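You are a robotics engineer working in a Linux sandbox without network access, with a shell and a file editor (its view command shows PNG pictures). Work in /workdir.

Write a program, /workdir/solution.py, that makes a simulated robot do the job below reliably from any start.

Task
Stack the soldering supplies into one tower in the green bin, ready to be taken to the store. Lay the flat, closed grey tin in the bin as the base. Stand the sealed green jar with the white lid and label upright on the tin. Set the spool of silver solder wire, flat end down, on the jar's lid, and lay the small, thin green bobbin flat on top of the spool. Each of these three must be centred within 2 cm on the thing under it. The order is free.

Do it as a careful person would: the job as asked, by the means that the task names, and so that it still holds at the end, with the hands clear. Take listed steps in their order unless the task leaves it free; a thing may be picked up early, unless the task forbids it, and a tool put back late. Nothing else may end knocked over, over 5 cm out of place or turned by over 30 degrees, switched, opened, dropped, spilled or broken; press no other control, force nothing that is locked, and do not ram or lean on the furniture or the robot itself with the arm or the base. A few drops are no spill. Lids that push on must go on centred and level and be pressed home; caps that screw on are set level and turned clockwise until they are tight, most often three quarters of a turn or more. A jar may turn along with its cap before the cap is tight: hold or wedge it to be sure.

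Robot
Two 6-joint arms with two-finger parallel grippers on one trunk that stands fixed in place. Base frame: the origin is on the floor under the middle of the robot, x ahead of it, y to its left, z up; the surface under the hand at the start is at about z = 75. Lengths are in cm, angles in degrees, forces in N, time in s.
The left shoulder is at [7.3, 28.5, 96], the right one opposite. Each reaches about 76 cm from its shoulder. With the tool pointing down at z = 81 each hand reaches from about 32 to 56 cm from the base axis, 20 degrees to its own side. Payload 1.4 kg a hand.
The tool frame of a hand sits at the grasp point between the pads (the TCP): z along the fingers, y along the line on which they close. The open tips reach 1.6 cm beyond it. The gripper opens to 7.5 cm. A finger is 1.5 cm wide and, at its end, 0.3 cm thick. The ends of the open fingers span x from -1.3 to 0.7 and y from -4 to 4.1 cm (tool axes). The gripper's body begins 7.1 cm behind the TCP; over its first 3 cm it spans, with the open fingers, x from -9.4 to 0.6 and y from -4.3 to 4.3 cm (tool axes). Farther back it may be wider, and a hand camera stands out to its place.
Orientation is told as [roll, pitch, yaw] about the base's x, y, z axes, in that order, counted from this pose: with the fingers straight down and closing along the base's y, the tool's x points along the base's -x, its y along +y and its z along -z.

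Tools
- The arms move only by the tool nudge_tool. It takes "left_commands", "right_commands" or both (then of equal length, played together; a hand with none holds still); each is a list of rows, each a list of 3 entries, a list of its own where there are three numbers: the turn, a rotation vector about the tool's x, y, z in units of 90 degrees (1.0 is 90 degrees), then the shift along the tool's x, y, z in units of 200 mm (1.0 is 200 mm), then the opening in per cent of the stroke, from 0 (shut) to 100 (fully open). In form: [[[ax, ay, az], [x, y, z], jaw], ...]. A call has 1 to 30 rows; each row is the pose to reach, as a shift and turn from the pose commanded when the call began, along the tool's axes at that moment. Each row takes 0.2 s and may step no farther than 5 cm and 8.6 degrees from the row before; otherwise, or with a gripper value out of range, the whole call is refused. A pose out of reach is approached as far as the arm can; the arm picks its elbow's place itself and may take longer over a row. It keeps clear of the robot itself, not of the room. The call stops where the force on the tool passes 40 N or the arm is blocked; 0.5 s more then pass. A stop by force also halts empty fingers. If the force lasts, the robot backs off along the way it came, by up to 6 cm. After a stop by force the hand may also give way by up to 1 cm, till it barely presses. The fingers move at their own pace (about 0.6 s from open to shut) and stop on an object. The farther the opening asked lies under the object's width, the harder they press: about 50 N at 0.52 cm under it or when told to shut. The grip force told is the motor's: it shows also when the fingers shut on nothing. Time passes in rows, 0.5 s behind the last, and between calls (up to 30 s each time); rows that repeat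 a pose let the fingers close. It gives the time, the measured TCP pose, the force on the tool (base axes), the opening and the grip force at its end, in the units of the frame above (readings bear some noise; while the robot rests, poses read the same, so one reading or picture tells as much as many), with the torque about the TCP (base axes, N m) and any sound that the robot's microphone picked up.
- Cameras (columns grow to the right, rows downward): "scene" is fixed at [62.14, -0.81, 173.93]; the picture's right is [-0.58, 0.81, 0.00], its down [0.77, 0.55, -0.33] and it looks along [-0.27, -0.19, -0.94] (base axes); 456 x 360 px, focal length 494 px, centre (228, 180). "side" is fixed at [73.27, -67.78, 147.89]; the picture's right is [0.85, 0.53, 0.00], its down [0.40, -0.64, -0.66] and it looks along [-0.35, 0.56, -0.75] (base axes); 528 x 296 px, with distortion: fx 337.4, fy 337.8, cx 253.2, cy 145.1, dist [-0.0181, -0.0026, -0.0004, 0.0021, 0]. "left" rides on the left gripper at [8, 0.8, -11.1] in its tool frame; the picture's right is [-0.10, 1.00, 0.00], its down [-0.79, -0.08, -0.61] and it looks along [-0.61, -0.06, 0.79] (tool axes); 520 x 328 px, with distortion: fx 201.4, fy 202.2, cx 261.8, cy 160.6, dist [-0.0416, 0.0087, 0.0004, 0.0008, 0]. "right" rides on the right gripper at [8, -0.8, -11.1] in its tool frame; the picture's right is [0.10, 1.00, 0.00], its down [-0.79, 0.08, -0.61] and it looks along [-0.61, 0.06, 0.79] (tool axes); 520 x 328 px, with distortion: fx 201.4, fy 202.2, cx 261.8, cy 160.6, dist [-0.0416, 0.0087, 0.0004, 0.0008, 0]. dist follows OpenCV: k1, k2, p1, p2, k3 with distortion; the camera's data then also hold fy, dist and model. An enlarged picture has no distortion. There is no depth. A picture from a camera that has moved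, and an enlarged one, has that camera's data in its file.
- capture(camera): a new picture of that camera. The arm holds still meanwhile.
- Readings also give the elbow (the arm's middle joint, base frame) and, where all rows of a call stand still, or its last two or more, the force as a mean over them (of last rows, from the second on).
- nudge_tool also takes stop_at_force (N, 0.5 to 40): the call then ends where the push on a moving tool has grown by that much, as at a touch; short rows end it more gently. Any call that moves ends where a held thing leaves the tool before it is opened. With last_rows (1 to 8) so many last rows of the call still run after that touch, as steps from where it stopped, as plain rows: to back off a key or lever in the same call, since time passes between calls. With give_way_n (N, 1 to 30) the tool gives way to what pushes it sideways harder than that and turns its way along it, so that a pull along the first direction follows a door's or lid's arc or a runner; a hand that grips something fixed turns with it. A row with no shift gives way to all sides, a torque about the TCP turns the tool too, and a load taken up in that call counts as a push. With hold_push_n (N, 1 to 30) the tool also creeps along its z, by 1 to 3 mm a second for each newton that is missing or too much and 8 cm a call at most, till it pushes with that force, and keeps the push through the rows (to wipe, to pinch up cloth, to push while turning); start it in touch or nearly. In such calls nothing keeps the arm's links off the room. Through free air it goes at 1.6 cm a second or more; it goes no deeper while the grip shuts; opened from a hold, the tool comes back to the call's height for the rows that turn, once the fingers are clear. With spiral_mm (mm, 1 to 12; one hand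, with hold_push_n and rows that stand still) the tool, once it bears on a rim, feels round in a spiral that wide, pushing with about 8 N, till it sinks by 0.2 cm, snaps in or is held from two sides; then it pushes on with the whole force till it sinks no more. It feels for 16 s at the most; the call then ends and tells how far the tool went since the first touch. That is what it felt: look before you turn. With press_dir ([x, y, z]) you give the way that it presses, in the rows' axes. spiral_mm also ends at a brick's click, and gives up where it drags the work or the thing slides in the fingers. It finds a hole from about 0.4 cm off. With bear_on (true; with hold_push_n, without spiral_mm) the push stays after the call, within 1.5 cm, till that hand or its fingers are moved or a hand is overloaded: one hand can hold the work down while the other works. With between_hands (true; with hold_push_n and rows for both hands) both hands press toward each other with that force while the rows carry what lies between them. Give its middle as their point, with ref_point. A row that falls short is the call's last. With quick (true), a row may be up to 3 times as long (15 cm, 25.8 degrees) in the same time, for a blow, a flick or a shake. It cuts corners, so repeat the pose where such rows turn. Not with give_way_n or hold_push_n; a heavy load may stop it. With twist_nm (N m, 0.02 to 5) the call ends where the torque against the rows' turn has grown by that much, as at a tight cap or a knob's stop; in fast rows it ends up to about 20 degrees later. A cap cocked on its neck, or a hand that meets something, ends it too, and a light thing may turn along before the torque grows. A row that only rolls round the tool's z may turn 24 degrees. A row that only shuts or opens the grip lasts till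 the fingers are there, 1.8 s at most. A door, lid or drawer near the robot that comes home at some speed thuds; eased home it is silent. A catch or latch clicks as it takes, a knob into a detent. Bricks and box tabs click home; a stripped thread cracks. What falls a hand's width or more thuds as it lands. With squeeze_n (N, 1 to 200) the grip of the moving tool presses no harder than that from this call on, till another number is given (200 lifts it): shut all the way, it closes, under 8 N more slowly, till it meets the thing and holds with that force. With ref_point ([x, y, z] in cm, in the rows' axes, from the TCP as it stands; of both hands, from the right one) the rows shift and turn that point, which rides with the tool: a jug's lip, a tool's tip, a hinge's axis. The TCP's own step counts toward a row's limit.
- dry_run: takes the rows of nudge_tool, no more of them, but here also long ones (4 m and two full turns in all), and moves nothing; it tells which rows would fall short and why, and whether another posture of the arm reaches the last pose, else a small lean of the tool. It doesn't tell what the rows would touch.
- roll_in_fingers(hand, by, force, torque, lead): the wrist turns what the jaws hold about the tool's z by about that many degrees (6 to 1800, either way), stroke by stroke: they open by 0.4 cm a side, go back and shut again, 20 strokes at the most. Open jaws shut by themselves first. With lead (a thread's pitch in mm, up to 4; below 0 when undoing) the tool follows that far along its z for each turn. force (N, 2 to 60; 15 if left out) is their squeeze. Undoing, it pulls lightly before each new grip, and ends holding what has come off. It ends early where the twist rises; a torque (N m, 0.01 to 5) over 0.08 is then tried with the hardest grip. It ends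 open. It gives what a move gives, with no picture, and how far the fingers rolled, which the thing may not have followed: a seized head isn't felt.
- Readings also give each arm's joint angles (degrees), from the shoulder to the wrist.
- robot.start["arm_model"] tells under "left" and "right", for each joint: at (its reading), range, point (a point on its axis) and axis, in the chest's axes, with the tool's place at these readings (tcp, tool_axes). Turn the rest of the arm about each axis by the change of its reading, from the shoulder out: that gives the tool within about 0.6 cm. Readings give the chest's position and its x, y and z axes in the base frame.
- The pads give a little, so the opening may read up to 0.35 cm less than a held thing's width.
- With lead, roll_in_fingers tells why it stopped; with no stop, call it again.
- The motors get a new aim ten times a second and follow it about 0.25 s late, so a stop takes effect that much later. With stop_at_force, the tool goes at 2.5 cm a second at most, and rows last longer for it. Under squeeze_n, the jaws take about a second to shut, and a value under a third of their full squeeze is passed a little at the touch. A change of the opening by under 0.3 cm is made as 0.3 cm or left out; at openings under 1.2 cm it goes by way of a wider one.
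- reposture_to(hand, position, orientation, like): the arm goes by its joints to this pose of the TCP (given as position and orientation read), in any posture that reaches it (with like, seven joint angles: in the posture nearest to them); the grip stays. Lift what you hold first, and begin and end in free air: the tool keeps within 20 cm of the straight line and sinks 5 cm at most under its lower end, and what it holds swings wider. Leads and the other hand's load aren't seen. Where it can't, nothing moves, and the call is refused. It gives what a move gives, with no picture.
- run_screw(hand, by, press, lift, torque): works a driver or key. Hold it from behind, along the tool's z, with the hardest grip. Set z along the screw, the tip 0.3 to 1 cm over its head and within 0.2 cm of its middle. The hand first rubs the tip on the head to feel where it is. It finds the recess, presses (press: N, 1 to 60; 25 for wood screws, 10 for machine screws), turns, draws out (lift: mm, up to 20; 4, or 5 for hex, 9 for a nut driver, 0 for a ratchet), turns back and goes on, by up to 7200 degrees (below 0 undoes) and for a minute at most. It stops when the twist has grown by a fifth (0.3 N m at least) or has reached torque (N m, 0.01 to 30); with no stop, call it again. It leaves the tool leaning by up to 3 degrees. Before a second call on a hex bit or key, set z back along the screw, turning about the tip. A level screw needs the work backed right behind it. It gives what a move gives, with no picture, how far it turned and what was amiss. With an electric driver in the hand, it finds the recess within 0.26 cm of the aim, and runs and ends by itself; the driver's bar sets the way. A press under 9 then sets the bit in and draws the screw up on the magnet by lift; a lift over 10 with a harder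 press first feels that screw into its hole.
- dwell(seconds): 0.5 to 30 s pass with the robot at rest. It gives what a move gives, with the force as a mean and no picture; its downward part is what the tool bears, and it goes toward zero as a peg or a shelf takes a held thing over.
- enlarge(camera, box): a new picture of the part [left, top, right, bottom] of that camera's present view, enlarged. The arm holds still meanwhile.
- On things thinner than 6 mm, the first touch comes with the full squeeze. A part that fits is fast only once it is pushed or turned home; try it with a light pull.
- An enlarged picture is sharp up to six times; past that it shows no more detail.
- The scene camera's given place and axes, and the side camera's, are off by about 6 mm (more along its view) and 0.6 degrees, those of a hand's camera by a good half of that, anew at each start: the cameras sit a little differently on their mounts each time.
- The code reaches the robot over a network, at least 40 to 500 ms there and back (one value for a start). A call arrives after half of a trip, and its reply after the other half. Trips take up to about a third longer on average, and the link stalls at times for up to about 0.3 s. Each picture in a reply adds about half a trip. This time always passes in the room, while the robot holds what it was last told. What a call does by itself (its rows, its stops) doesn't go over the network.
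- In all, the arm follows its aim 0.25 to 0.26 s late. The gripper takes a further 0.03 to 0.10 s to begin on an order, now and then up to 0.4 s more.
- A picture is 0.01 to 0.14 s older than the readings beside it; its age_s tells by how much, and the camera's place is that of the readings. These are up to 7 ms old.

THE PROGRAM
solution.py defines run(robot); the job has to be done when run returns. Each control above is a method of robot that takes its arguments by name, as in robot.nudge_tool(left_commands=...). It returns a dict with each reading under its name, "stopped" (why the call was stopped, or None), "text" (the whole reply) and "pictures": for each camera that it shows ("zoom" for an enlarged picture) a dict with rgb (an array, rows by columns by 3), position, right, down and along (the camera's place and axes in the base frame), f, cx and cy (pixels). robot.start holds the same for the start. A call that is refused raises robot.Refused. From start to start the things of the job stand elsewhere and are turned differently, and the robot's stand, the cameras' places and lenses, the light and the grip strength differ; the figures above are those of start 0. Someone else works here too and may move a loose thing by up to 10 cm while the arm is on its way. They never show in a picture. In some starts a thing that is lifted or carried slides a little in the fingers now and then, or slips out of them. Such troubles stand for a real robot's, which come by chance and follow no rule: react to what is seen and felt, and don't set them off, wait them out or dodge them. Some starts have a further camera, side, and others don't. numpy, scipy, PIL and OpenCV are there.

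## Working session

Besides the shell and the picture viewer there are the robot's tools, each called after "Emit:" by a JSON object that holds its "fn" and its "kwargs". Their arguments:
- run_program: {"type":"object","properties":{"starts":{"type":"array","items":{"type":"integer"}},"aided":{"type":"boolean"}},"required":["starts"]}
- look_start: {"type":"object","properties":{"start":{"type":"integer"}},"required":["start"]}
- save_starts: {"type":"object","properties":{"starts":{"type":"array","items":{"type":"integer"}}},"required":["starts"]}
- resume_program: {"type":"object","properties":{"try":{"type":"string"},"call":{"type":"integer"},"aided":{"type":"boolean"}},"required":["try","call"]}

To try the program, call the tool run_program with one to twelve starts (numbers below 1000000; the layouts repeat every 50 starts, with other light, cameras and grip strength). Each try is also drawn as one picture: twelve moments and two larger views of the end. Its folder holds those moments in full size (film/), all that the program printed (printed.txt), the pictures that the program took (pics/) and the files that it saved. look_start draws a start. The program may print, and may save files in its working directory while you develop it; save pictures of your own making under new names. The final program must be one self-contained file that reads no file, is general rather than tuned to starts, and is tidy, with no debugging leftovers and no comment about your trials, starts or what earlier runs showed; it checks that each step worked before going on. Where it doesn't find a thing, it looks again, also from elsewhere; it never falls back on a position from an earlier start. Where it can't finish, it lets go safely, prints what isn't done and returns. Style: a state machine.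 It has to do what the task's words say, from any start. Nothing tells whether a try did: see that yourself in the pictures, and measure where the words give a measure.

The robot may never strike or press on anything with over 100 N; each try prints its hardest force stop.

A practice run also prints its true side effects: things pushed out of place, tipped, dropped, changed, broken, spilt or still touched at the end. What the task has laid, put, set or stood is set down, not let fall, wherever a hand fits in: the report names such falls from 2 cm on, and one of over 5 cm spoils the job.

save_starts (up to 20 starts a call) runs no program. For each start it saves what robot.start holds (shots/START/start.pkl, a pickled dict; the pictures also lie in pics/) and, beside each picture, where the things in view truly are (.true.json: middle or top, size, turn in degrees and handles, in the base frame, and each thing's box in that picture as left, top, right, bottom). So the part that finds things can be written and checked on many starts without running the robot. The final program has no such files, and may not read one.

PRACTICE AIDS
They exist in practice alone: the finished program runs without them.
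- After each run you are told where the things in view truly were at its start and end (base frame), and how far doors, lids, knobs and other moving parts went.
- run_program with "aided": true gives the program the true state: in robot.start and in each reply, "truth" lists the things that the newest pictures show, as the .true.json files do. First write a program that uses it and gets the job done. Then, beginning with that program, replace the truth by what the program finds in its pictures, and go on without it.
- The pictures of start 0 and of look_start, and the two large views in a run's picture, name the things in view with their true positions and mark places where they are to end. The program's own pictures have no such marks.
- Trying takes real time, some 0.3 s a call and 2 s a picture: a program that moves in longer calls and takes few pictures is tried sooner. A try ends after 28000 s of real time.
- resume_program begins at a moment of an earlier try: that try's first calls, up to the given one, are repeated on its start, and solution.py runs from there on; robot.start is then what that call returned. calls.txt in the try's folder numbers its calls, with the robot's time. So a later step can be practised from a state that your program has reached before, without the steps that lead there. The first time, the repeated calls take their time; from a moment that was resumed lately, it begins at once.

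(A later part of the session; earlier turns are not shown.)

```bash
cd /workdir && ls && wc -l src/*.py && cat build.sh && cat src/a_geom.py src/b_shapes.py
```

```text
bias.pkl
build.sh
dev.py
ed.py
edge.pkl
fixed.pkl
held.pkl
kin0.py
meas.py
mk_bias.py
mk_held.py
pics
plan0.txt
plan1.txt
replay.py
rshow.py
runs
shots
show.py
sm.sh
solution.py
src
src_v1
src_v2
start0
t_bias.py
t_dry.py
t_dry2.py
t_env.py
t_fing.py
t_fixed.py
t_hand.py
t_held.py
t_lag.py
t_obs.py
t_one.py
t_plan.py
t_prof.py
t_right.py
t_seq.py
t_slide.py
t_slip.py
util.py
   139 src/a_geom.py
   296 src/b_shapes.py
   293 src/c_vision.py
    92 src/d_arm.py
   524 src/e_plan.py
   209 src/f_hand.py
   143 src/g_bench.py
   371 src/h_job.py
    56 src/x_debug.py
    22 src/x_exp2.py
    22 src/x_exp3.py
    17 src/x_exp4.py
    18 src/x_exp5.py
    30 src/x_probe.py
  2232 total
#!/bin/sh
cd /workdir
if [ "$1" = final ]; then cat src/[a-w]_*.py > solution.py; else cat src/[a-w]_*.py src/x_debug.py $1 > solution.py; fi
python3 -c "import ast;ast.parse(open('solution.py').read())" && wc -l solution.py
"""Stacks the tin, the jar, the spool and the bobbin into one tower in the green bin.

The things are found by fitting their known shapes to the pictures, which also tell where the hands truly are.
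A planner picks each move from the layout as last seen, and a state machine carries it out and checks it.
"""
import contextlib
import dataclasses
import enum
import functools
import itertools

import cv2
import numpy as np
from scipy.sparse.csgraph import dijkstra
from scipy.spatial.distance import cdist
from scipy.spatial.transform import Rotation

# ---------------------------------------------------------------------------
# Geometry (cm, degrees; poses are 4 x 4 matrices in the base frame)
# ---------------------------------------------------------------------------

BENCH_Z = 75.0
UP = np.array([0.0, 0.0, 1.0])
TWIST_UNITS = np.repeat([1.0, np.pi / 180], 3)


def unit(v):
    return v / np.maximum(np.linalg.norm(v, axis=-1, keepdims=True), 1e-9)


def dot(a, b):
    return (a * b).sum(-1)


def wrap(angle, period=360.0):
    return (angle + period / 2) % period - period / 2


def ramp(x, low, high):
    return np.clip((x - low) / (high - low), 0.0, 1.0)


def heading(yaw):
    a = np.radians(yaw)
    return np.stack([np.cos(a), np.sin(a), np.zeros_like(a)], -1)


def frame(x, y, z, origin):
    """Pose(s) from three axes and an origin."""
    top = np.stack(np.broadcast_arrays(x, y, z, origin), -1)
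    pose = np.zeros(top.shape[:-2] + (4, 4))
    pose[..., :3, :] = top
    pose[..., 3, 3] = 1.0
    return pose


def upright(origin, yaw=0.0):
    yaw = np.asarray(yaw, float)
    return frame(heading(yaw), heading(yaw + 90), UP, np.asarray(origin, float))


def spots_at(places, yaw, lean, bank=0.0):
    """Spots: tool poses told as [x, y, z, yaw, lean, bank].

    The fingers lean out along yaw and bank out to the left of it; with no bank the jaws are level.
    """
    return np.stack(np.broadcast_arrays(*np.moveaxis(np.asarray(places, float), -1, 0), wrap(yaw), lean, bank), -1)


def tool_pose(spot):
    spot = np.asarray(spot, float)
    lean, bank = np.radians(spot[..., 4:5]), np.radians(spot[..., 5:6])
    ahead = heading(spot[..., 3])
    y = np.cos(bank) * heading(spot[..., 3] + 90) + np.sin(bank) * UP
    z = np.sin(lean) * ahead - np.cos(lean) * np.cross(ahead, y)
    return frame(np.cross(y, z), y, z, spot[..., :3])


def spot_of(pose):
    y, z = pose[:3, 1], pose[:3, 2]
    yaw = np.degrees(np.arctan2(-y[0], y[1]))
    lean = np.degrees(np.arctan2(z @ heading(yaw), -z @ np.cross(heading(yaw), y)))
    return spots_at(pose[:3, 3], yaw, lean, np.degrees(np.arcsin(y[2])))


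def yaw_of(pose):
    return np.degrees(np.arctan2(pose[..., 1, 0], pose[..., 0, 0]))


def tilt_of(pose):
    return np.degrees(np.arccos(np.clip(pose[2, 2], -1, 1)))


def inverse(pose):
    return np.linalg.inv(pose)


def carry(pose, points):
    """Points (n x 3) taken through one pose or a stack of poses."""
    return points @ np.swapaxes(pose[..., :3, :3], -1, -2) + pose[..., None, :3, 3]


def local(pose, points):
    return (points - pose[:3, 3]) @ pose[:3, :3]


def shifted(pose, shift):
    pose = pose.copy()
    pose[..., :3, 3] += shift
    return pose


def nudged(twist, pivot):
    """The motion that shifts by twist[:3] and turns by twist[3:] (radians) about a pivot."""
    motion = np.eye(4)
    motion[:3, :3] = Rotation.from_rotvec(twist[3:]).as_matrix()
    motion[:3, 3] = twist[:3] + pivot - motion[:3, :3] @ pivot
    return motion


def turn_between(a, b):
    """Rotation vector (degrees, base axes) that takes a's axes to b's."""
    return Rotation.from_matrix(b[:3, :3] @ a[:3, :3].T).as_rotvec(degrees=True)


def gap_between(a, b):
    return np.linalg.norm(b[:3, 3] - a[:3, 3]), np.linalg.norm(turn_between(a, b))


def twist_between(a, b):
    return np.r_[b[:3, 3] - a[:3, 3], np.radians(turn_between(a, b))]


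def twisted(pose, twist):
    return nudged(twist, pose[:3, 3]) @ pose


def grid(*axes):
    return np.stack(np.meshgrid(*axes, indexing="ij"), -1).reshape(-1, len(axes)).astype(float)


# ---------------------------------------------------------------------------
# Shapes of the things (each in its own frame, origin in the middle of its foot)
# ---------------------------------------------------------------------------


class Box:
    def __init__(self, low, high):
        self.middle = (np.array(low, float) + high) / 2
        self.half = (np.array(high, float) - low) / 2

    def distance(self, points):
        d = np.abs(points - self.middle) - self.half
        x, y, z = d[..., 0], d[..., 1], d[..., 2]
        outside = np.sqrt(np.maximum(x, 0) ** 2 + np.maximum(y, 0) ** 2 + np.maximum(z, 0) ** 2)
        return outside + np.minimum(np.maximum(np.maximum(x, y), z), 0)

    def hides(self, eye, points):
        way = points - eye + 1e-9
        a = (self.middle - self.half + 0.04 - eye) / way
        b = (self.middle + self.half - 0.04 - eye) / way
        enter, leave = np.minimum(a, b).max(1), np.maximum(a, b).min(1)
        return np.maximum(enter, 0) < np.minimum(leave, 1)


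class Cylinder:
    def __init__(self, radius, low, high):
        self.radius, self.low, self.high = radius, low, high

    def distance(self, points):
        r = np.hypot(points[..., 0], points[..., 1]) - self.radius
        z = np.maximum(self.low - points[..., 2], points[..., 2] - self.high)
        return np.hypot(np.maximum(r, 0), np.maximum(z, 0)) + np.minimum(np.maximum(r, z), 0)

    def hides(self, eye, points):
        way = points - eye + 1e-9
        a, b = (way[:, :2] ** 2).sum(1), way[:, :2] @ eye[:2]
        root = np.sqrt(np.maximum(b * b - a * (eye[:2] @ eye[:2] - (self.radius - 0.04) ** 2), 0))
        ends = (np.array([[self.low + 0.04], [self.high - 0.04]]) - eye[2]) / way[:, 2]
        enter = np.maximum((-b - root) / a, ends.min(0))
        leave = np.minimum((-b + root) / a, ends.max(0))
        return np.maximum(enter, 0) < np.minimum(leave, 1)


class Placed:
    """A solid at a pose."""

    def __init__(self, solid, pose):
        self.solid, self.pose = solid, pose

    def distance(self, points):
        return self.solid.distance(local(self.pose, points))

    def hides(self, eye, points):
        return self.solid.hides(local(self.pose, eye), local(self.pose, points))


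# What the picture shows on the inner side of an edge.
GREEN, GREENER, ORANGE, BRIGHTER, DARKER, ANY = range(6)


def edge_rows(points, along, outward, kind):
    """Edge samples as rows of [point, direction of the edge, way to its outer side, kind]."""
    columns = np.broadcast_arrays(points, along, np.asarray(outward, float))
    return np.column_stack([*columns, np.full(len(points), kind)])


def edges_at(pose, edges):
    turn = pose[:3, :3].T
    return np.column_stack([carry(pose, edges[:, :3]), edges[:, 3:6] @ turn, edges[:, 6:9] @ turn, edges[:, 9]])


def line(a, b, outward, kind, count):
    a, b = np.array(a, float), np.array(b, float)
    part = (np.arange(count)[:, None] + 0.8) / (count + 0.6)
    return edge_rows(a + part * (b - a), unit(b - a), outward, kind)


def circle(radius, z, kind, count, outward=None, x=0.0):
    yaws = np.arange(count) * 360.0 / count
    spokes = heading(yaws)
    outward = spokes if outward is None else outward
    return edge_rows(radius * spokes + [x, 0, z], heading(yaws + 90), outward, kind)


def rectangle(half_x, half_y, z, kind, spacing, spread=1.0, rise=0.0, x=0.0):
    sides = []
    for s in (-1, 1):
        sides.append(line([x + s * half_x, -half_y, z], [x + s * half_x, half_y, z],
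                          [s * spread, 0, rise], kind, round(2 * half_y / spacing)))
        sides.append(line([x - half_x, s * half_y, z], [x + half_x, s * half_y, z],
                          [0, s * spread, rise], kind, round(2 * half_x / spacing)))
    return np.vstack(sides)


def flanks(eye, radius, low, high, kind, count):
    """The two lines at which an upright cylinder turns out of sight."""
    bearing = np.degrees(np.arctan2(eye[1], eye[0]))
    aside = np.degrees(np.arccos(min(1.0, radius / np.hypot(eye[0], eye[1]))))
    spokes = heading(np.array([bearing - aside, bearing + aside]))
    return np.vstack([line(radius * s + low * UP, radius * s + high * UP, s, kind, count) for s in spokes])


def drum(radius, height):
    """Small spheres round both rims of a cylinder."""
    ring = (radius - 0.35) * heading(np.arange(0.0, 360, 36))
    return np.vstack([np.column_stack([ring + z * UP, np.full(10, 0.45)]) for z in (0.45, height - 0.45)])


class Shape:
    """Sizes: `width` between the jaws, `radius` over all, `period` of the looks in yaw."""

    anchor = 0.0  # how far along x the middle of its plainest mark lies
    search = (0.25, 3, 8)  # cell (cm), cells tried round a rough find, step in yaw
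    tip = 0.0  # height of the fingertips over its foot when it is gripped
    weight = 0.3  # N
    round = False  # whether it can be gripped at any yaw
    twin = None  # the same thing toppled, or stood up again

    @property
    def widths(self):
        return [self.width]

    def edge_on(self, eye):
        """Whether its top is seen at so low an angle that glare hides its colours."""
        return eye[2] - self.height < 0.33 * np.hypot(eye[0], eye[1])

    def turn_to(self, pose, other):
        """The least turn in yaw that makes it look at one pose as it does at the other."""
        return wrap(yaw_of(other) - yaw_of(pose), self.period) if self.period else 0.0


class Tin(Shape):
    name, height, width, radius, period, anchor = "tin", 1.4, 5.5, 5.7, 360, 2.6
    solids = [Box([-5, -2.75, 0.28], [5, 2.75, 1.12]), Box([-4.72, -2.47, 0], [4.72, 2.47, 1.4])]
    spheres = grid([-4.4, -2.2, 0, 2.2, 4.4], [-2.15, 0, 2.15], [0.7], [0.7])
    outline = np.vstack([circle(1.3, 1.4, ORANGE, 28, x=2.6),
                         rectangle(2.25, 1.5, 1.4, BRIGHTER, 0.6, x=-2.2),
                         rectangle(4.72, 2.47, 1.4, ANY, 0.7),
                         rectangle(5.0, 2.75, 1.12, ANY, 0.9)])
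    profile = np.vstack([rectangle(5 - inset, 2.75 - inset, z, ANY, 0.7)
                         for inset, z in ((0.28, 0), (0, 0.28), (0, 1.12), (0.28, 1.4))]
                        + [circle(1.3, 1.4, ANY, 12, x=2.6)])

    def edges(self, eye):
        return self.profile if self.edge_on(eye) else self.outline

    def pattern(self, x, y):
        """How the top looks from above: (feature, where it shows, how little it may count)."""
        dot = np.hypot(x - 2.6, y)
        top = (abs(x) < 4.7) & (abs(y) < 2.4)
        return [("orange", dot < 1.1, 0.0), ("pale", top & (dot > 1.7) & (dot < 2.6), -0.6),
                ("busy", (abs(x + 2.2) < 2.0) & (abs(y) < 1.2), 0.5), ("pale", top & (x < 0), 0.3)]


class Jar(Shape):
    name, height, width, radius, period, tip, weight = "jar", 6.3, 6.2, 3.1, 0, 1.7, 5.4
    round = True
    spheres = drum(3.1, 6.3)
    solids = [Cylinder(3.1, 0.2, 4.0), Cylinder(2.6, 0, 6.3)]
    outline = np.vstack([circle(2.6, 6.3, BRIGHTER, 48), circle(2.6, 4.8, BRIGHTER, 36, -UP),
                         circle(3.1, 0.75, GREEN, 24, UP), circle(2.92, 0.0, GREEN, 36, -UP)])

    def edges(self, eye):
        return np.vstack([self.outline, flanks(eye, 3.1, 0.3, 3.9, ANY, 8), flanks(eye, 2.6, 4.8, 6.3, ANY, 3)])

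    def pattern(self, x, y):
        r = np.hypot(x, y)
        return [("white", r < 2.3, -1.0), ("smooth", r < 1.7, 0.0), ("marked", (r > 2.7) & (r < 3.7), 0.3)]


class Reel(Shape):
    """A green disc with a white label in its middle."""

    period, round = 180, True

    def pattern(self, x, y):
        r = np.hypot(x, y)
        off_label = np.maximum(abs(x) - self.label[0], abs(y) - self.label[1])
        return [("green", (r < self.radius - 0.1) & (off_label > 0.2), -0.5), ("not green", off_label < -0.1, -0.2),
                ("not green", abs(r - self.radius - 0.5) < 0.25, 0.6)]


class Spool(Reel):
    name, height, width, radius, label, tip, weight = "spool", 4.0, 5.8, 2.93, (1.8, 1.0), 1.2, 2.7
    spheres = drum(2.93, 4.0)
    solids = [Cylinder(2.93, 0, 0.26), Cylinder(2.63, 0, 4.0), Cylinder(2.93, 3.74, 4.0)]
    side = np.vstack([circle(2.93, 3.74, GREEN, 48, -UP), circle(2.63, 0.26, GREEN, 30, UP),
                      circle(2.93, 0.0, GREEN, 36, -UP)])
    top = np.vstack([circle(2.93, 4.0, GREEN, 48), rectangle(1.8, 1.0, 4.0, GREEN, 0.45, -1.0)])

    def edges(self, eye):
        top = circle(2.93, 4.0, ANY, 30) if self.edge_on(eye) else far_rim_only(self.top, eye, 4.0, 2.9)
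        return np.vstack([top, self.side, flanks(eye, 2.63, 0.26, 3.74, ANY, 6)])


class Bobbin(Reel):
    name, height, width, radius, label = "bobbin", 0.9, 4.3, 2.15, (1.2, 0.9)
    spheres = drum(2.15, 0.9)
    solids = [Cylinder(2.15, 0, 0.9)]
    side = circle(2.15, 0.0, GREEN, 48, -UP)
    top = np.vstack([circle(2.15, 0.9, GREEN, 48), rectangle(1.2, 0.9, 0.9, GREEN, 0.35, -1.0)])

    def edges(self, eye):
        top = circle(2.15, 0.9, ANY, 30) if self.edge_on(eye) else far_rim_only(self.top, eye, 0.9, 2.1)
        return np.vstack([top, self.side])


def far_rim_only(edges, eye, z, radius):
    """Leaves out the near part of a top rim, where green meets green."""
    on_rim = (abs(edges[:, 2] - z) < 0.01) & (np.hypot(edges[:, 0], edges[:, 1]) > radius)
    return edges[~(on_rim & facing(edges, eye))]


def facing(edges, eye):
    return ((eye - edges[:, :3]) * edges[:, 6:9]).sum(1) > 0


class Toppled(Shape):
    """A round thing on its side, with its top toward x."""

    period = 360

    def __init__(self, twin):
        self.twin, twin.twin = twin, self
        self.name, self.width, self.weight = f"toppled {twin.name}", twin.width, twin.weight
        self.height, self.radius, self.tip = 2 * twin.radius, np.hypot(twin.radius, twin.height / 2), twin.radius - 1.6
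        self.lie = frame(-UP, [0, 1, 0], [1, 0, 0], [-twin.height / 2, 0, twin.radius])  # the twin's frame in this one
        self.solids = [Placed(solid, self.lie) for solid in twin.solids]
        self.spheres = np.column_stack([carry(self.lie, twin.spheres[:, :3]), twin.spheres[:, 3]])

    @property
    def widths(self):
        return [self.width, self.twin.height]

    def edges(self, eye):
        return edges_at(self.lie, self.twin.edges(local(self.lie, eye)))


class Bin(Shape):
    name, height, width, radius, period = "bin", 6.0, 0.8, 12.7, 180
    floor, inner, search, tip = 0.4, np.array([9.6, 7.1]), (0.5, 10, 5), 3.9
    spheres = grid(np.linspace(-9, 9, 8), np.linspace(-6.9, 6.9, 7), [1.0], [1.0])
    solids = [Box([-10, -7.5, 0], [-9.6, 7.5, 6]), Box([9.6, -7.5, 0], [10, 7.5, 6]),
              Box([-10, -7.5, 0], [10, -7.1, 6]), Box([-10, 7.1, 0], [10, 7.5, 6]),
              Box([-10, -7.9, 5.3], [10, -7.1, 5.8]), Box([-10, 7.1, 5.3], [10, 7.9, 5.8])]
    rim = np.vstack([line([s * 10, -7.5, 6], [s * 10, 7.5, 6], [s, 0, 0], GREENER, 22) for s in (-1, 1)]
                    + [line([-10, s * 7.9, 5.8], [10, s * 7.9, 5.8], [0, s, 0], GREENER, 28) for s in (-1, 1)])
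    outline = np.vstack([rectangle(10, 7.5, 0, GREENER, 0.9, 0.0, -1.0), rectangle(9.6, 7.1, 6, ANY, 1.2)])

    def edges(self, eye):
        rim = self.rim.copy()
        behind_wall = (rim[:, 2] < 6) & (eye[2] - 6 < 0.5 * abs(eye[1] - rim[:, 1]))
        rim[behind_wall, 1:3] *= [7.5 / 7.9, 6 / 5.8]
        return np.vstack([rim[~facing(rim, eye)], self.outline])

    def pattern(self, x, y):
        out = np.maximum(abs(x) - 10, abs(y) - 7.9)
        return [("green", (out < -0.2) & (out > -1.2), -1.0), ("green", out < 0, 0.3),
                ("not green", (out > 0.2) & (out < 1.0), 0.35)]


class Tray(Shape):
    """The black tray of transformers, which is only to be kept clear of."""

    name, height, radius, period, search = "tray", 2.5, 16.2, 180, (0.8, 8, 6)
    solids = [Box([-13.4, -9, 0], [13.4, 9, 2.5]), Box([-8, -4, 0], [8, 4, 5.0])]
    outline = rectangle(13.2, 9.0, 2.5, DARKER, 1.2)

    def edges(self, eye):
        return self.outline

    def pattern(self, x, y):
        out = np.maximum(abs(x) - 13.2, abs(y) - 9)
        return [("dark", (out < -0.4) & (out > -3), -1.0), ("pale", (out > 0.4) & (out < 1.6), 0.1),
                ("yellow", (abs(x) < 6) & (abs(y) < 3), 0.05)]


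class Fingers(Shape):
    """The open fingers as their own camera sees them, in the tool's frame."""

    solids = []
    backs = np.array([[0.62, 4.15, 0.3], [0.62, 4.28, -0.4], [0.62, 4.52, -1.5], [0.62, 4.9, -2.42],
                      [0.62, 5.38, -3.46], [0.62, 5.77, -4.4]])
    pads = np.array([[-0.62, 3.75, 1.39], [-1.69, 3.75, 0.33], [-2.4, 3.75, -0.36], [-3.62, 3.75, -1.9]])
    ends = np.array([[0.55, 3.75, 1.6], [-0.45, 3.75, 1.55]])

    def edges(self, eye):
        return np.vstack([line(a * [1, side, 1], b * [1, side, 1], [0, side * outward, 0], DARKER, 6)
                          for chain, outward in ((self.backs, 1), (self.pads, -1), (self.ends, -1))
                          for a, b in zip(chain, chain[1:]) for side in (-1, 1)])


TIN, JAR, SPOOL, BOBBIN, BIN, TRAY, FINGERS = Tin(), Jar(), Spool(), Bobbin(), Bin(), Tray(), Fingers()
TOWER, TOPPLED = [TIN, JAR, SPOOL, BOBBIN], [Toppled(JAR), Toppled(SPOOL)]
```

```bash
cd /workdir && cat src/c_vision.py
```

```text
# ---------------------------------------------------------------------------
# Vision
# ---------------------------------------------------------------------------


class Body:
    """A shape at a pose, as it is known or as a picture shows it."""

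    def __init__(self, shape, pose, doubt=1.0):
        self.shape, self.pose = shape, pose
        self.doubt = doubt  # how far off its place may be
        self.shown = 0.0  # share of its edges that nothing else hides
        self.match = 0.0  # share of those that the picture confirms
        self.closeness = 0.0  # the same, judged more strictly
        self.weight, self.pull = np.zeros((6, 6)), np.zeros(6)  # what these tell of a small motion of it

    @property
    def place(self):
        return self.pose[:3, 3]

    @property
    def middle(self):
        return self.place + self.pose[:3, 2] * self.shape.height / 2

    @property
    def confirmed(self):
        return self.match > 0.55 and self.shown * self.match > 0.17

    def hides(self, eye, points):
        eye, points = local(self.pose, eye), local(self.pose, points)
        hidden = np.zeros(len(points), bool)
        for solid in self.shape.solids:
            hidden |= solid.hides(eye, points)
        return hidden


class Stencil:
    """How a shape's top looks from straight above, as kernels for each yaw."""

    def __init__(self, shape):
        self.cell, self.roam, yaw_step = shape.search
        self.reach = int((shape.radius + shape.anchor + 1.0) / self.cell)
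        self.yaws = np.arange(0.0, max(shape.period, 1), yaw_step)
        span = np.arange(-self.reach, self.reach + 1) * self.cell
        offsets = grid(span, span, [0]).reshape(len(span), len(span), 3)
        rim = shape.edges(np.array([0.1, 0.0, 500.0]))
        rim = rim[rim[:, 2] > shape.height - 0.3]
        areas, lines = [], np.zeros((3, len(self.yaws), len(span), len(span)), np.float32)
        for k, turn in enumerate(upright([0, 0, 0], self.yaws)[:, :3, :3]):
            x, y, _ = np.moveaxis(offsets @ turn, -1, 0)
            self.names, wheres, self.leasts = zip(*shape.pattern(x + shape.anchor, y))
            areas.append([where / where.sum() for where in wheres])
            cells = ((rim[:, :3] - [shape.anchor, 0, 0]) @ turn.T / self.cell + self.reach).round().astype(int)
            tx, ty, _ = turn @ rim[:, 3:6].T
            for kernel, values in zip(lines[:, k], (ty * ty - tx * tx, -2 * tx * ty, 1.0)):
                np.add.at(kernel, (cells[:, 0], cells[:, 1]), values / len(rim))
        self.areas, self.lines = np.array(areas, np.float32).swapaxes(0, 1), lines

    @staticmethod
    @functools.cache
    def of(shape):
        return Stencil(shape)

    def score(self, total, features, grain, known):
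        agree = total(grain[0], self.lines[0]) + total(grain[1], self.lines[1])
        score = 0.15 + 0.85 * ramp(agree / np.maximum(total(known, self.lines[2]), 0.6), 0, 0.9)
        for feature, area, least in zip(features, self.areas, self.leasts):
            share = total(feature, area) / np.maximum(total(known, area), 0.5)
            score = score * np.maximum(least + (1 - least) * share, 0)
        return score


class View:
    """One picture with its camera and its colour features."""

    def __init__(self, picture, tint=None):
        self.pose = frame(*(np.asarray(picture[k], float) for k in ("right", "down", "along", "position")))
        self.pose[:3, :3] = Rotation.from_matrix(self.pose[:3, :3]).as_matrix()
        self.focal = np.array([picture["f"], picture.get("fy", picture["f"])])
        self.centre = np.array([picture["cx"], picture["cy"]]) - 0.5
        self.lens = picture.get("dist", np.zeros(5))
        rgb = cv2.GaussianBlur(np.asarray(picture["rgb"], np.float32), (0, 0), 0.6)
        self.size = np.array(rgb.shape[1::-1])
        neutral = rgb[::3, ::3].reshape(-1, 3)
        neutral = np.vstack([neutral[neutral.min(1) > 0.65 * neutral.max(1)], [[160, 160, 160]]])
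        level = max(np.percentile(neutral.mean(1), 80), 110.0)
        if tint is None:
            tint = np.median(neutral[neutral.mean(1) > 0.75 * min(level, 200)], axis=0)
        self.tint = tint / tint.mean()
        self.rgb = (rgb / (self.tint * level)).astype(np.float32)
        self.clear = np.ones(rgb.shape[:2], np.float32)
        self.features = self.colour_features()

    def colour_features(self):
        r, g, b = cv2.split(self.rgb)
        grey = (r + g + b) / 3
        green = ramp((g - np.maximum(r, 0.5 * (r + b))) / (g + 0.1), 0.1, 0.26) * ramp(g - b, -0.01, 0.02)
        orange = ramp((r - b) / (r + 0.05), 0.3, 0.5) * ramp((r - g) / (r + 0.05), 0.08, 0.18) * ramp(r, 0.35, 0.5)
        plain = 1 - ramp(np.ptp(self.rgb, axis=2) / (grey + 0.1), 0.22, 0.4)
        slope = np.hypot(cv2.Sobel(grey, -1, 1, 0), cv2.Sobel(grey, -1, 0, 1)) / (8 * (grey + 0.2))
        busy = ramp(cv2.GaussianBlur(slope, (0, 0), 1.0), 0.012, 0.035)
        pale = plain * ramp(grey, 0.25, 0.42)
        return {"green": green, "not green": 1 - green, "orange": orange, "pale": pale, "grey": grey,
                "white": plain * ramp(grey, 0.55, 0.8), "busy": busy, "smooth": 1 - busy,
                "marked": np.maximum(busy * pale, green), "dark": (1 - green) * (1 - ramp(grey, 0.3, 0.5)),
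                "yellow": ramp((np.minimum(r, g) - b) / (r + 0.1), 0.25, 0.45) * (1 - green)}

    @property
    def eye(self):
        return self.pose[:3, 3]

    def project(self, points):
        p = local(self.pose, points)
        depth = np.maximum(p[..., 2], 0.45 * np.hypot(p[..., 0], p[..., 1]) + 1e-6)
        x, y = p[..., 0] / depth, p[..., 1] / depth
        k1, k2, p1, p2, k3 = self.lens
        r = x * x + y * y
        gain = 1 + r * (k1 + r * (k2 + r * k3))
        bent = [x * gain + 2 * p1 * x * y + p2 * (r + 2 * x * x), y * gain + p1 * (r + 2 * y * y) + 2 * p2 * x * y]
        return np.stack(bent, -1) * self.focal + self.centre

    def sample(self, image, pixels, border=cv2.BORDER_CONSTANT):
        table = pixels.astype(np.float32).reshape(len(pixels), -1, 2)
        values = cv2.remap(image, table, None, cv2.INTER_LINEAR, borderMode=border)
        return values.reshape(pixels.shape[:-1] + image.shape[2:])

    def sees(self, points):
        pixels = self.project(points)
        inside = ((pixels > 3) & (pixels < self.size - 4)).all(-1)
        return inside & (self.sample(self.clear, pixels) > 0.99)

    def scale_at(self, point):
        """Pixels per cm."""
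        return self.focal[0] / max(local(self.pose, point)[2], 5.0)

    def blank(self, hull, margin):
        """Marks the picture of a convex part of the robot as telling nothing."""
        outline = cv2.convexHull(self.project(hull).round().astype(np.int32))
        cv2.fillConvexPoly(self.clear, outline, 0)
        cv2.polylines(self.clear, [outline], True, 0, 2 * margin + 1)

    # -- searching ------------------------------------------------------------

    def top_view(self, points, names):
        """The named features, the grain of the edges and what is known at all, at points of a level plane."""
        pixels = self.project(points)
        known = cv2.erode(self.sample(self.clear, pixels), np.ones((3, 3)))
        grey = self.sample(self.features["grey"], pixels, cv2.BORDER_REPLICATE)
        grey = cv2.GaussianBlur(np.log(grey + 0.2), (0, 0), 0.7)
        dx, dy = cv2.Sobel(grey, -1, 0, 1), cv2.Sobel(grey, -1, 1, 0)
        power = dx * dx + dy * dy + 0.08 ** 2
        grain = [known * (dx * dx - dy * dy) / power, known * 2 * dx * dy / power]
        return [known * self.sample(self.features[name], pixels) for name in names], grain, known

    def candidates(self, shape, foot_z, low, high, count):
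        """Likely (score, pose) of a shape that stands at a height between two corners, the best first."""
        stencil = Stencil.of(shape)
        cell, reach, roam = stencil.cell, stencil.reach, stencil.roam
        border = reach + roam
        rim = border * cell + shape.anchor
        xs, ys = (np.arange(a - rim, b + rim + cell, cell) for a, b in zip(low, high))
        points = grid(xs, ys, [foot_z + shape.height]).reshape(len(xs), len(ys), 3)
        images = self.top_view(points, stencil.names)

        def any_yaw(image, kernels):
            return cv2.filter2D(image, -1, kernels.mean(0))[border:-border, border:-border]

        def each_yaw(image, kernels):
            patch = image[i:i + 2 * border + 1, j:j + 2 * border + 1]
            windows = np.lib.stride_tricks.sliding_window_view(patch, kernels.shape[1:])
            return np.tensordot(windows, kernels, ((2, 3), (1, 2)))

        rough = stencil.score(any_yaw, *images).astype(np.float32)
        least = max(0.01, 0.25 * rough.max())
        found = []
        for _ in range(2 * count):
            i, j = np.unravel_index(rough.argmax(), rough.shape)
            if rough[i, j] < least:
                break
            cv2.circle(rough, (int(j), int(i)), roam + 3, 0, -1)
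            fine = stencil.score(each_yaw, *images)
            for _ in range(2 if shape is BIN else 1):
                a, b, k = np.unravel_index(fine.argmax(), fine.shape)
                yaw = stencil.yaws[k]
                origin = points[i + reach + a, j + reach + b] - shape.anchor * heading(yaw) - shape.height * UP
                found.append((fine[a, b, k], upright(origin, yaw)))
                fine[:, :, abs(wrap(stencil.yaws - yaw, 180)) < 40] = 0
        found.sort(key=lambda item: -item[0])
        return [item for item in found[:count] if item[0] > max(0.04, 0.4 * found[0][0])]

    def colour_match(self, body):
        """How well the colours on a body's top fit its pattern (0 to 1)."""
        shape = body.shape
        span = np.arange(-shape.radius - 1, shape.radius + 1, 0.8 * shape.search[0])
        points = grid(span, span, [shape.height])
        score = 1.0
        for name, where, least in shape.pattern(points[:, 0], points[:, 1]):
            spots = carry(body.pose, points[where])
            spots = spots[self.sees(spots)]
            if least <= 0:
                share = self.sample(self.features[name], self.project(spots)).mean() if len(spots) else 0.7
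                score *= max(least + (1 - least) * share, 0)
        return score

    # -- fitting --------------------------------------------------------------

    def visible_edges(self, body, others):
        edges = edges_at(body.pose, body.shape.edges(local(body.pose, self.eye)))
        edges = edges[~body.hides(self.eye, edges[:, :3])]
        seen = self.sees(edges[:, :3]) if len(edges) else np.zeros(0, bool)
        for other in others:
            if other.shape is not body.shape:
                seen &= ~other.hides(self.eye, edges[:, :3])
        body.shown = seen.sum() / max(len(seen), 1)
        return edges[seen]

    def find_edges(self, edges, gate):
        """Looks across each edge: (offset in pixels, trust, pixels per cm of shift along each base axis)."""
        points, kind = edges[:, :3], edges[:, 9:10]
        pixels = self.project(points)
        slopes = np.stack([self.project(points + 0.01 * axis) - pixels for axis in np.eye(3)], -1) / 0.01
        along = unit(np.einsum("nij,nj->ni", slopes, edges[:, 3:6]))
        across = along[:, ::-1] * [1, -1]
        across *= np.where(np.einsum("ni,nij,nj->n", across, slopes, edges[:, 6:9]) < 0, -1, 1)[:, None]
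        half = int(min(2.5 * gate, 40)) + 5
        steps = np.arange(-half, half + 1)
        track = pixels[:, None] + steps[:, None] * across[:, None]

        def profile(image):
            return sum(self.sample(image, track + k * along[:, None], cv2.BORDER_REPLICATE) for k in (-1.2, 0, 1.2)) / 3

        rgb, green, orange = profile(self.rgb), profile(self.features["green"]), profile(self.features["orange"])
        change = (rgb[:, 2:] - rgb[:, :-2]) / (rgb.mean((1, 2), keepdims=True) + 0.2)
        size = np.linalg.norm(change, axis=2)
        before, peak, after = size[:, :-2], size[:, 1:-1], size[:, 2:]
        darkens = change[:, 1:-1].sum(2) < 0
        fitting = np.select(
            [kind == GREEN, kind == GREENER, kind == ORANGE, kind == BRIGHTER, kind == DARKER],
            [green[:, :-4] * (1 - 0.6 * green[:, 4:]), green[:, :-4] * (1 - green[:, 4:]),
             orange[:, :-4] * (1 - 0.9 * orange[:, 4:]), np.where(darkens, 1.0, 0.5) * (1 - green[:, :-4]),
             np.where(darkens, 0.0, 1.0)], 0.7)
        trust = fitting * ramp(peak, 0.015, 0.06) * (0.6 + 0.4 * ramp(peak, 0.06, 0.4))
        trust *= (peak >= before) & (peak > after) & (self.sample(self.clear, track[:, 2:-2]) > 0.99)
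        offset = steps[2:-2] + 0.5 * (after - before) / np.maximum(2 * peak - before - after, 1e-6)
        pick = np.arange(len(points)), (trust * np.exp(-0.5 * (steps[2:-2] / (gate + 0.5)) ** 2)).argmax(1)
        return np.clip(offset[pick], -half, half), trust[pick], np.einsum("ni,nij->nj", across, slopes)

    def rough_turn(self, bodies, pivot, most):
        """The twist about a pivot that brings the camera roughly into line with the bodies' coloured edges."""
        edges = np.vstack([np.zeros((0, 10))] + [self.visible_edges(body, bodies)[::2] for body in bodies])
        turns = grid(*[np.linspace(-most, most, 13)] * 3)
        back = Rotation.from_rotvec(turns, degrees=True).as_matrix()
        score = -2.0 * dot(turns, turns) / most ** 2
        for kind, name in ((GREEN, "green"), (GREENER, "green"), (ORANGE, "orange"), (DARKER, "dark")):
            some = edges[edges[:, 9] == kind]
            if len(some):
                inner, outer = (self.project((some[:, :3] + way * some[:, 6:9] - pivot) @ back + pivot) for way in (-0.7, 0.7))
                step = self.sample(self.features[name], inner) - self.sample(self.features[name], outer)
                score += (step * self.sample(self.clear, inner) * self.sample(self.clear, outer)).sum(1)
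        return np.r_[0, 0, 0, np.radians(turns[score.argmax()])]

    def fit(self, shape, pose, doubt, others=(), slack=0.5, hinge=None):
        """The shape, moved from a pose within a doubt (three cm, three degrees) onto the picture's edges.

        It turns about the given hinge, or else about the middle of its foot.
        """
        body = Body(shape, pose)
        prior = 1 / (np.asarray(doubt) * TWIST_UNITS) ** 2
        moved = np.zeros(6)
        for slack in slack * 0.65 ** np.arange(8):
            edges = self.visible_edges(body, others)
            if len(edges) < 12:
                body.match = 0.0
                break
            scale = self.scale_at(edges[:, :3].mean(0))
            gate = max(slack * scale, 0.9 + 0.04 * scale)
            offset, trust, slope = self.find_edges(edges, gate)
            pivot = body.place if hinge is None else hinge
            slopes = np.hstack([slope, np.cross(edges[:, :3] - pivot, slope)])
            miss = offset
            for widen in (2.0, 1.3, 1.0):
                weighted = slopes.T * trust / (gate + miss ** 2 / (widen ** 2 * gate)) ** 2
                step = np.linalg.solve(weighted @ slopes + np.diag(prior), weighted @ offset - prior * moved)
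                miss = offset - slopes @ step
            moved += step
            body.pose = nudged(step, pivot) @ body.pose
            body.match = np.mean((abs(miss) < 1.4 * gate) * ramp(trust, 0.05, 0.25))
            body.closeness = np.mean(ramp(trust, 0.05, 0.25) / (1 + (2 * miss / gate) ** 2))
            independent = min(0.5, 25 / len(edges))
            body.weight, body.pull = independent * weighted @ slopes, independent * weighted @ miss
        return body
```

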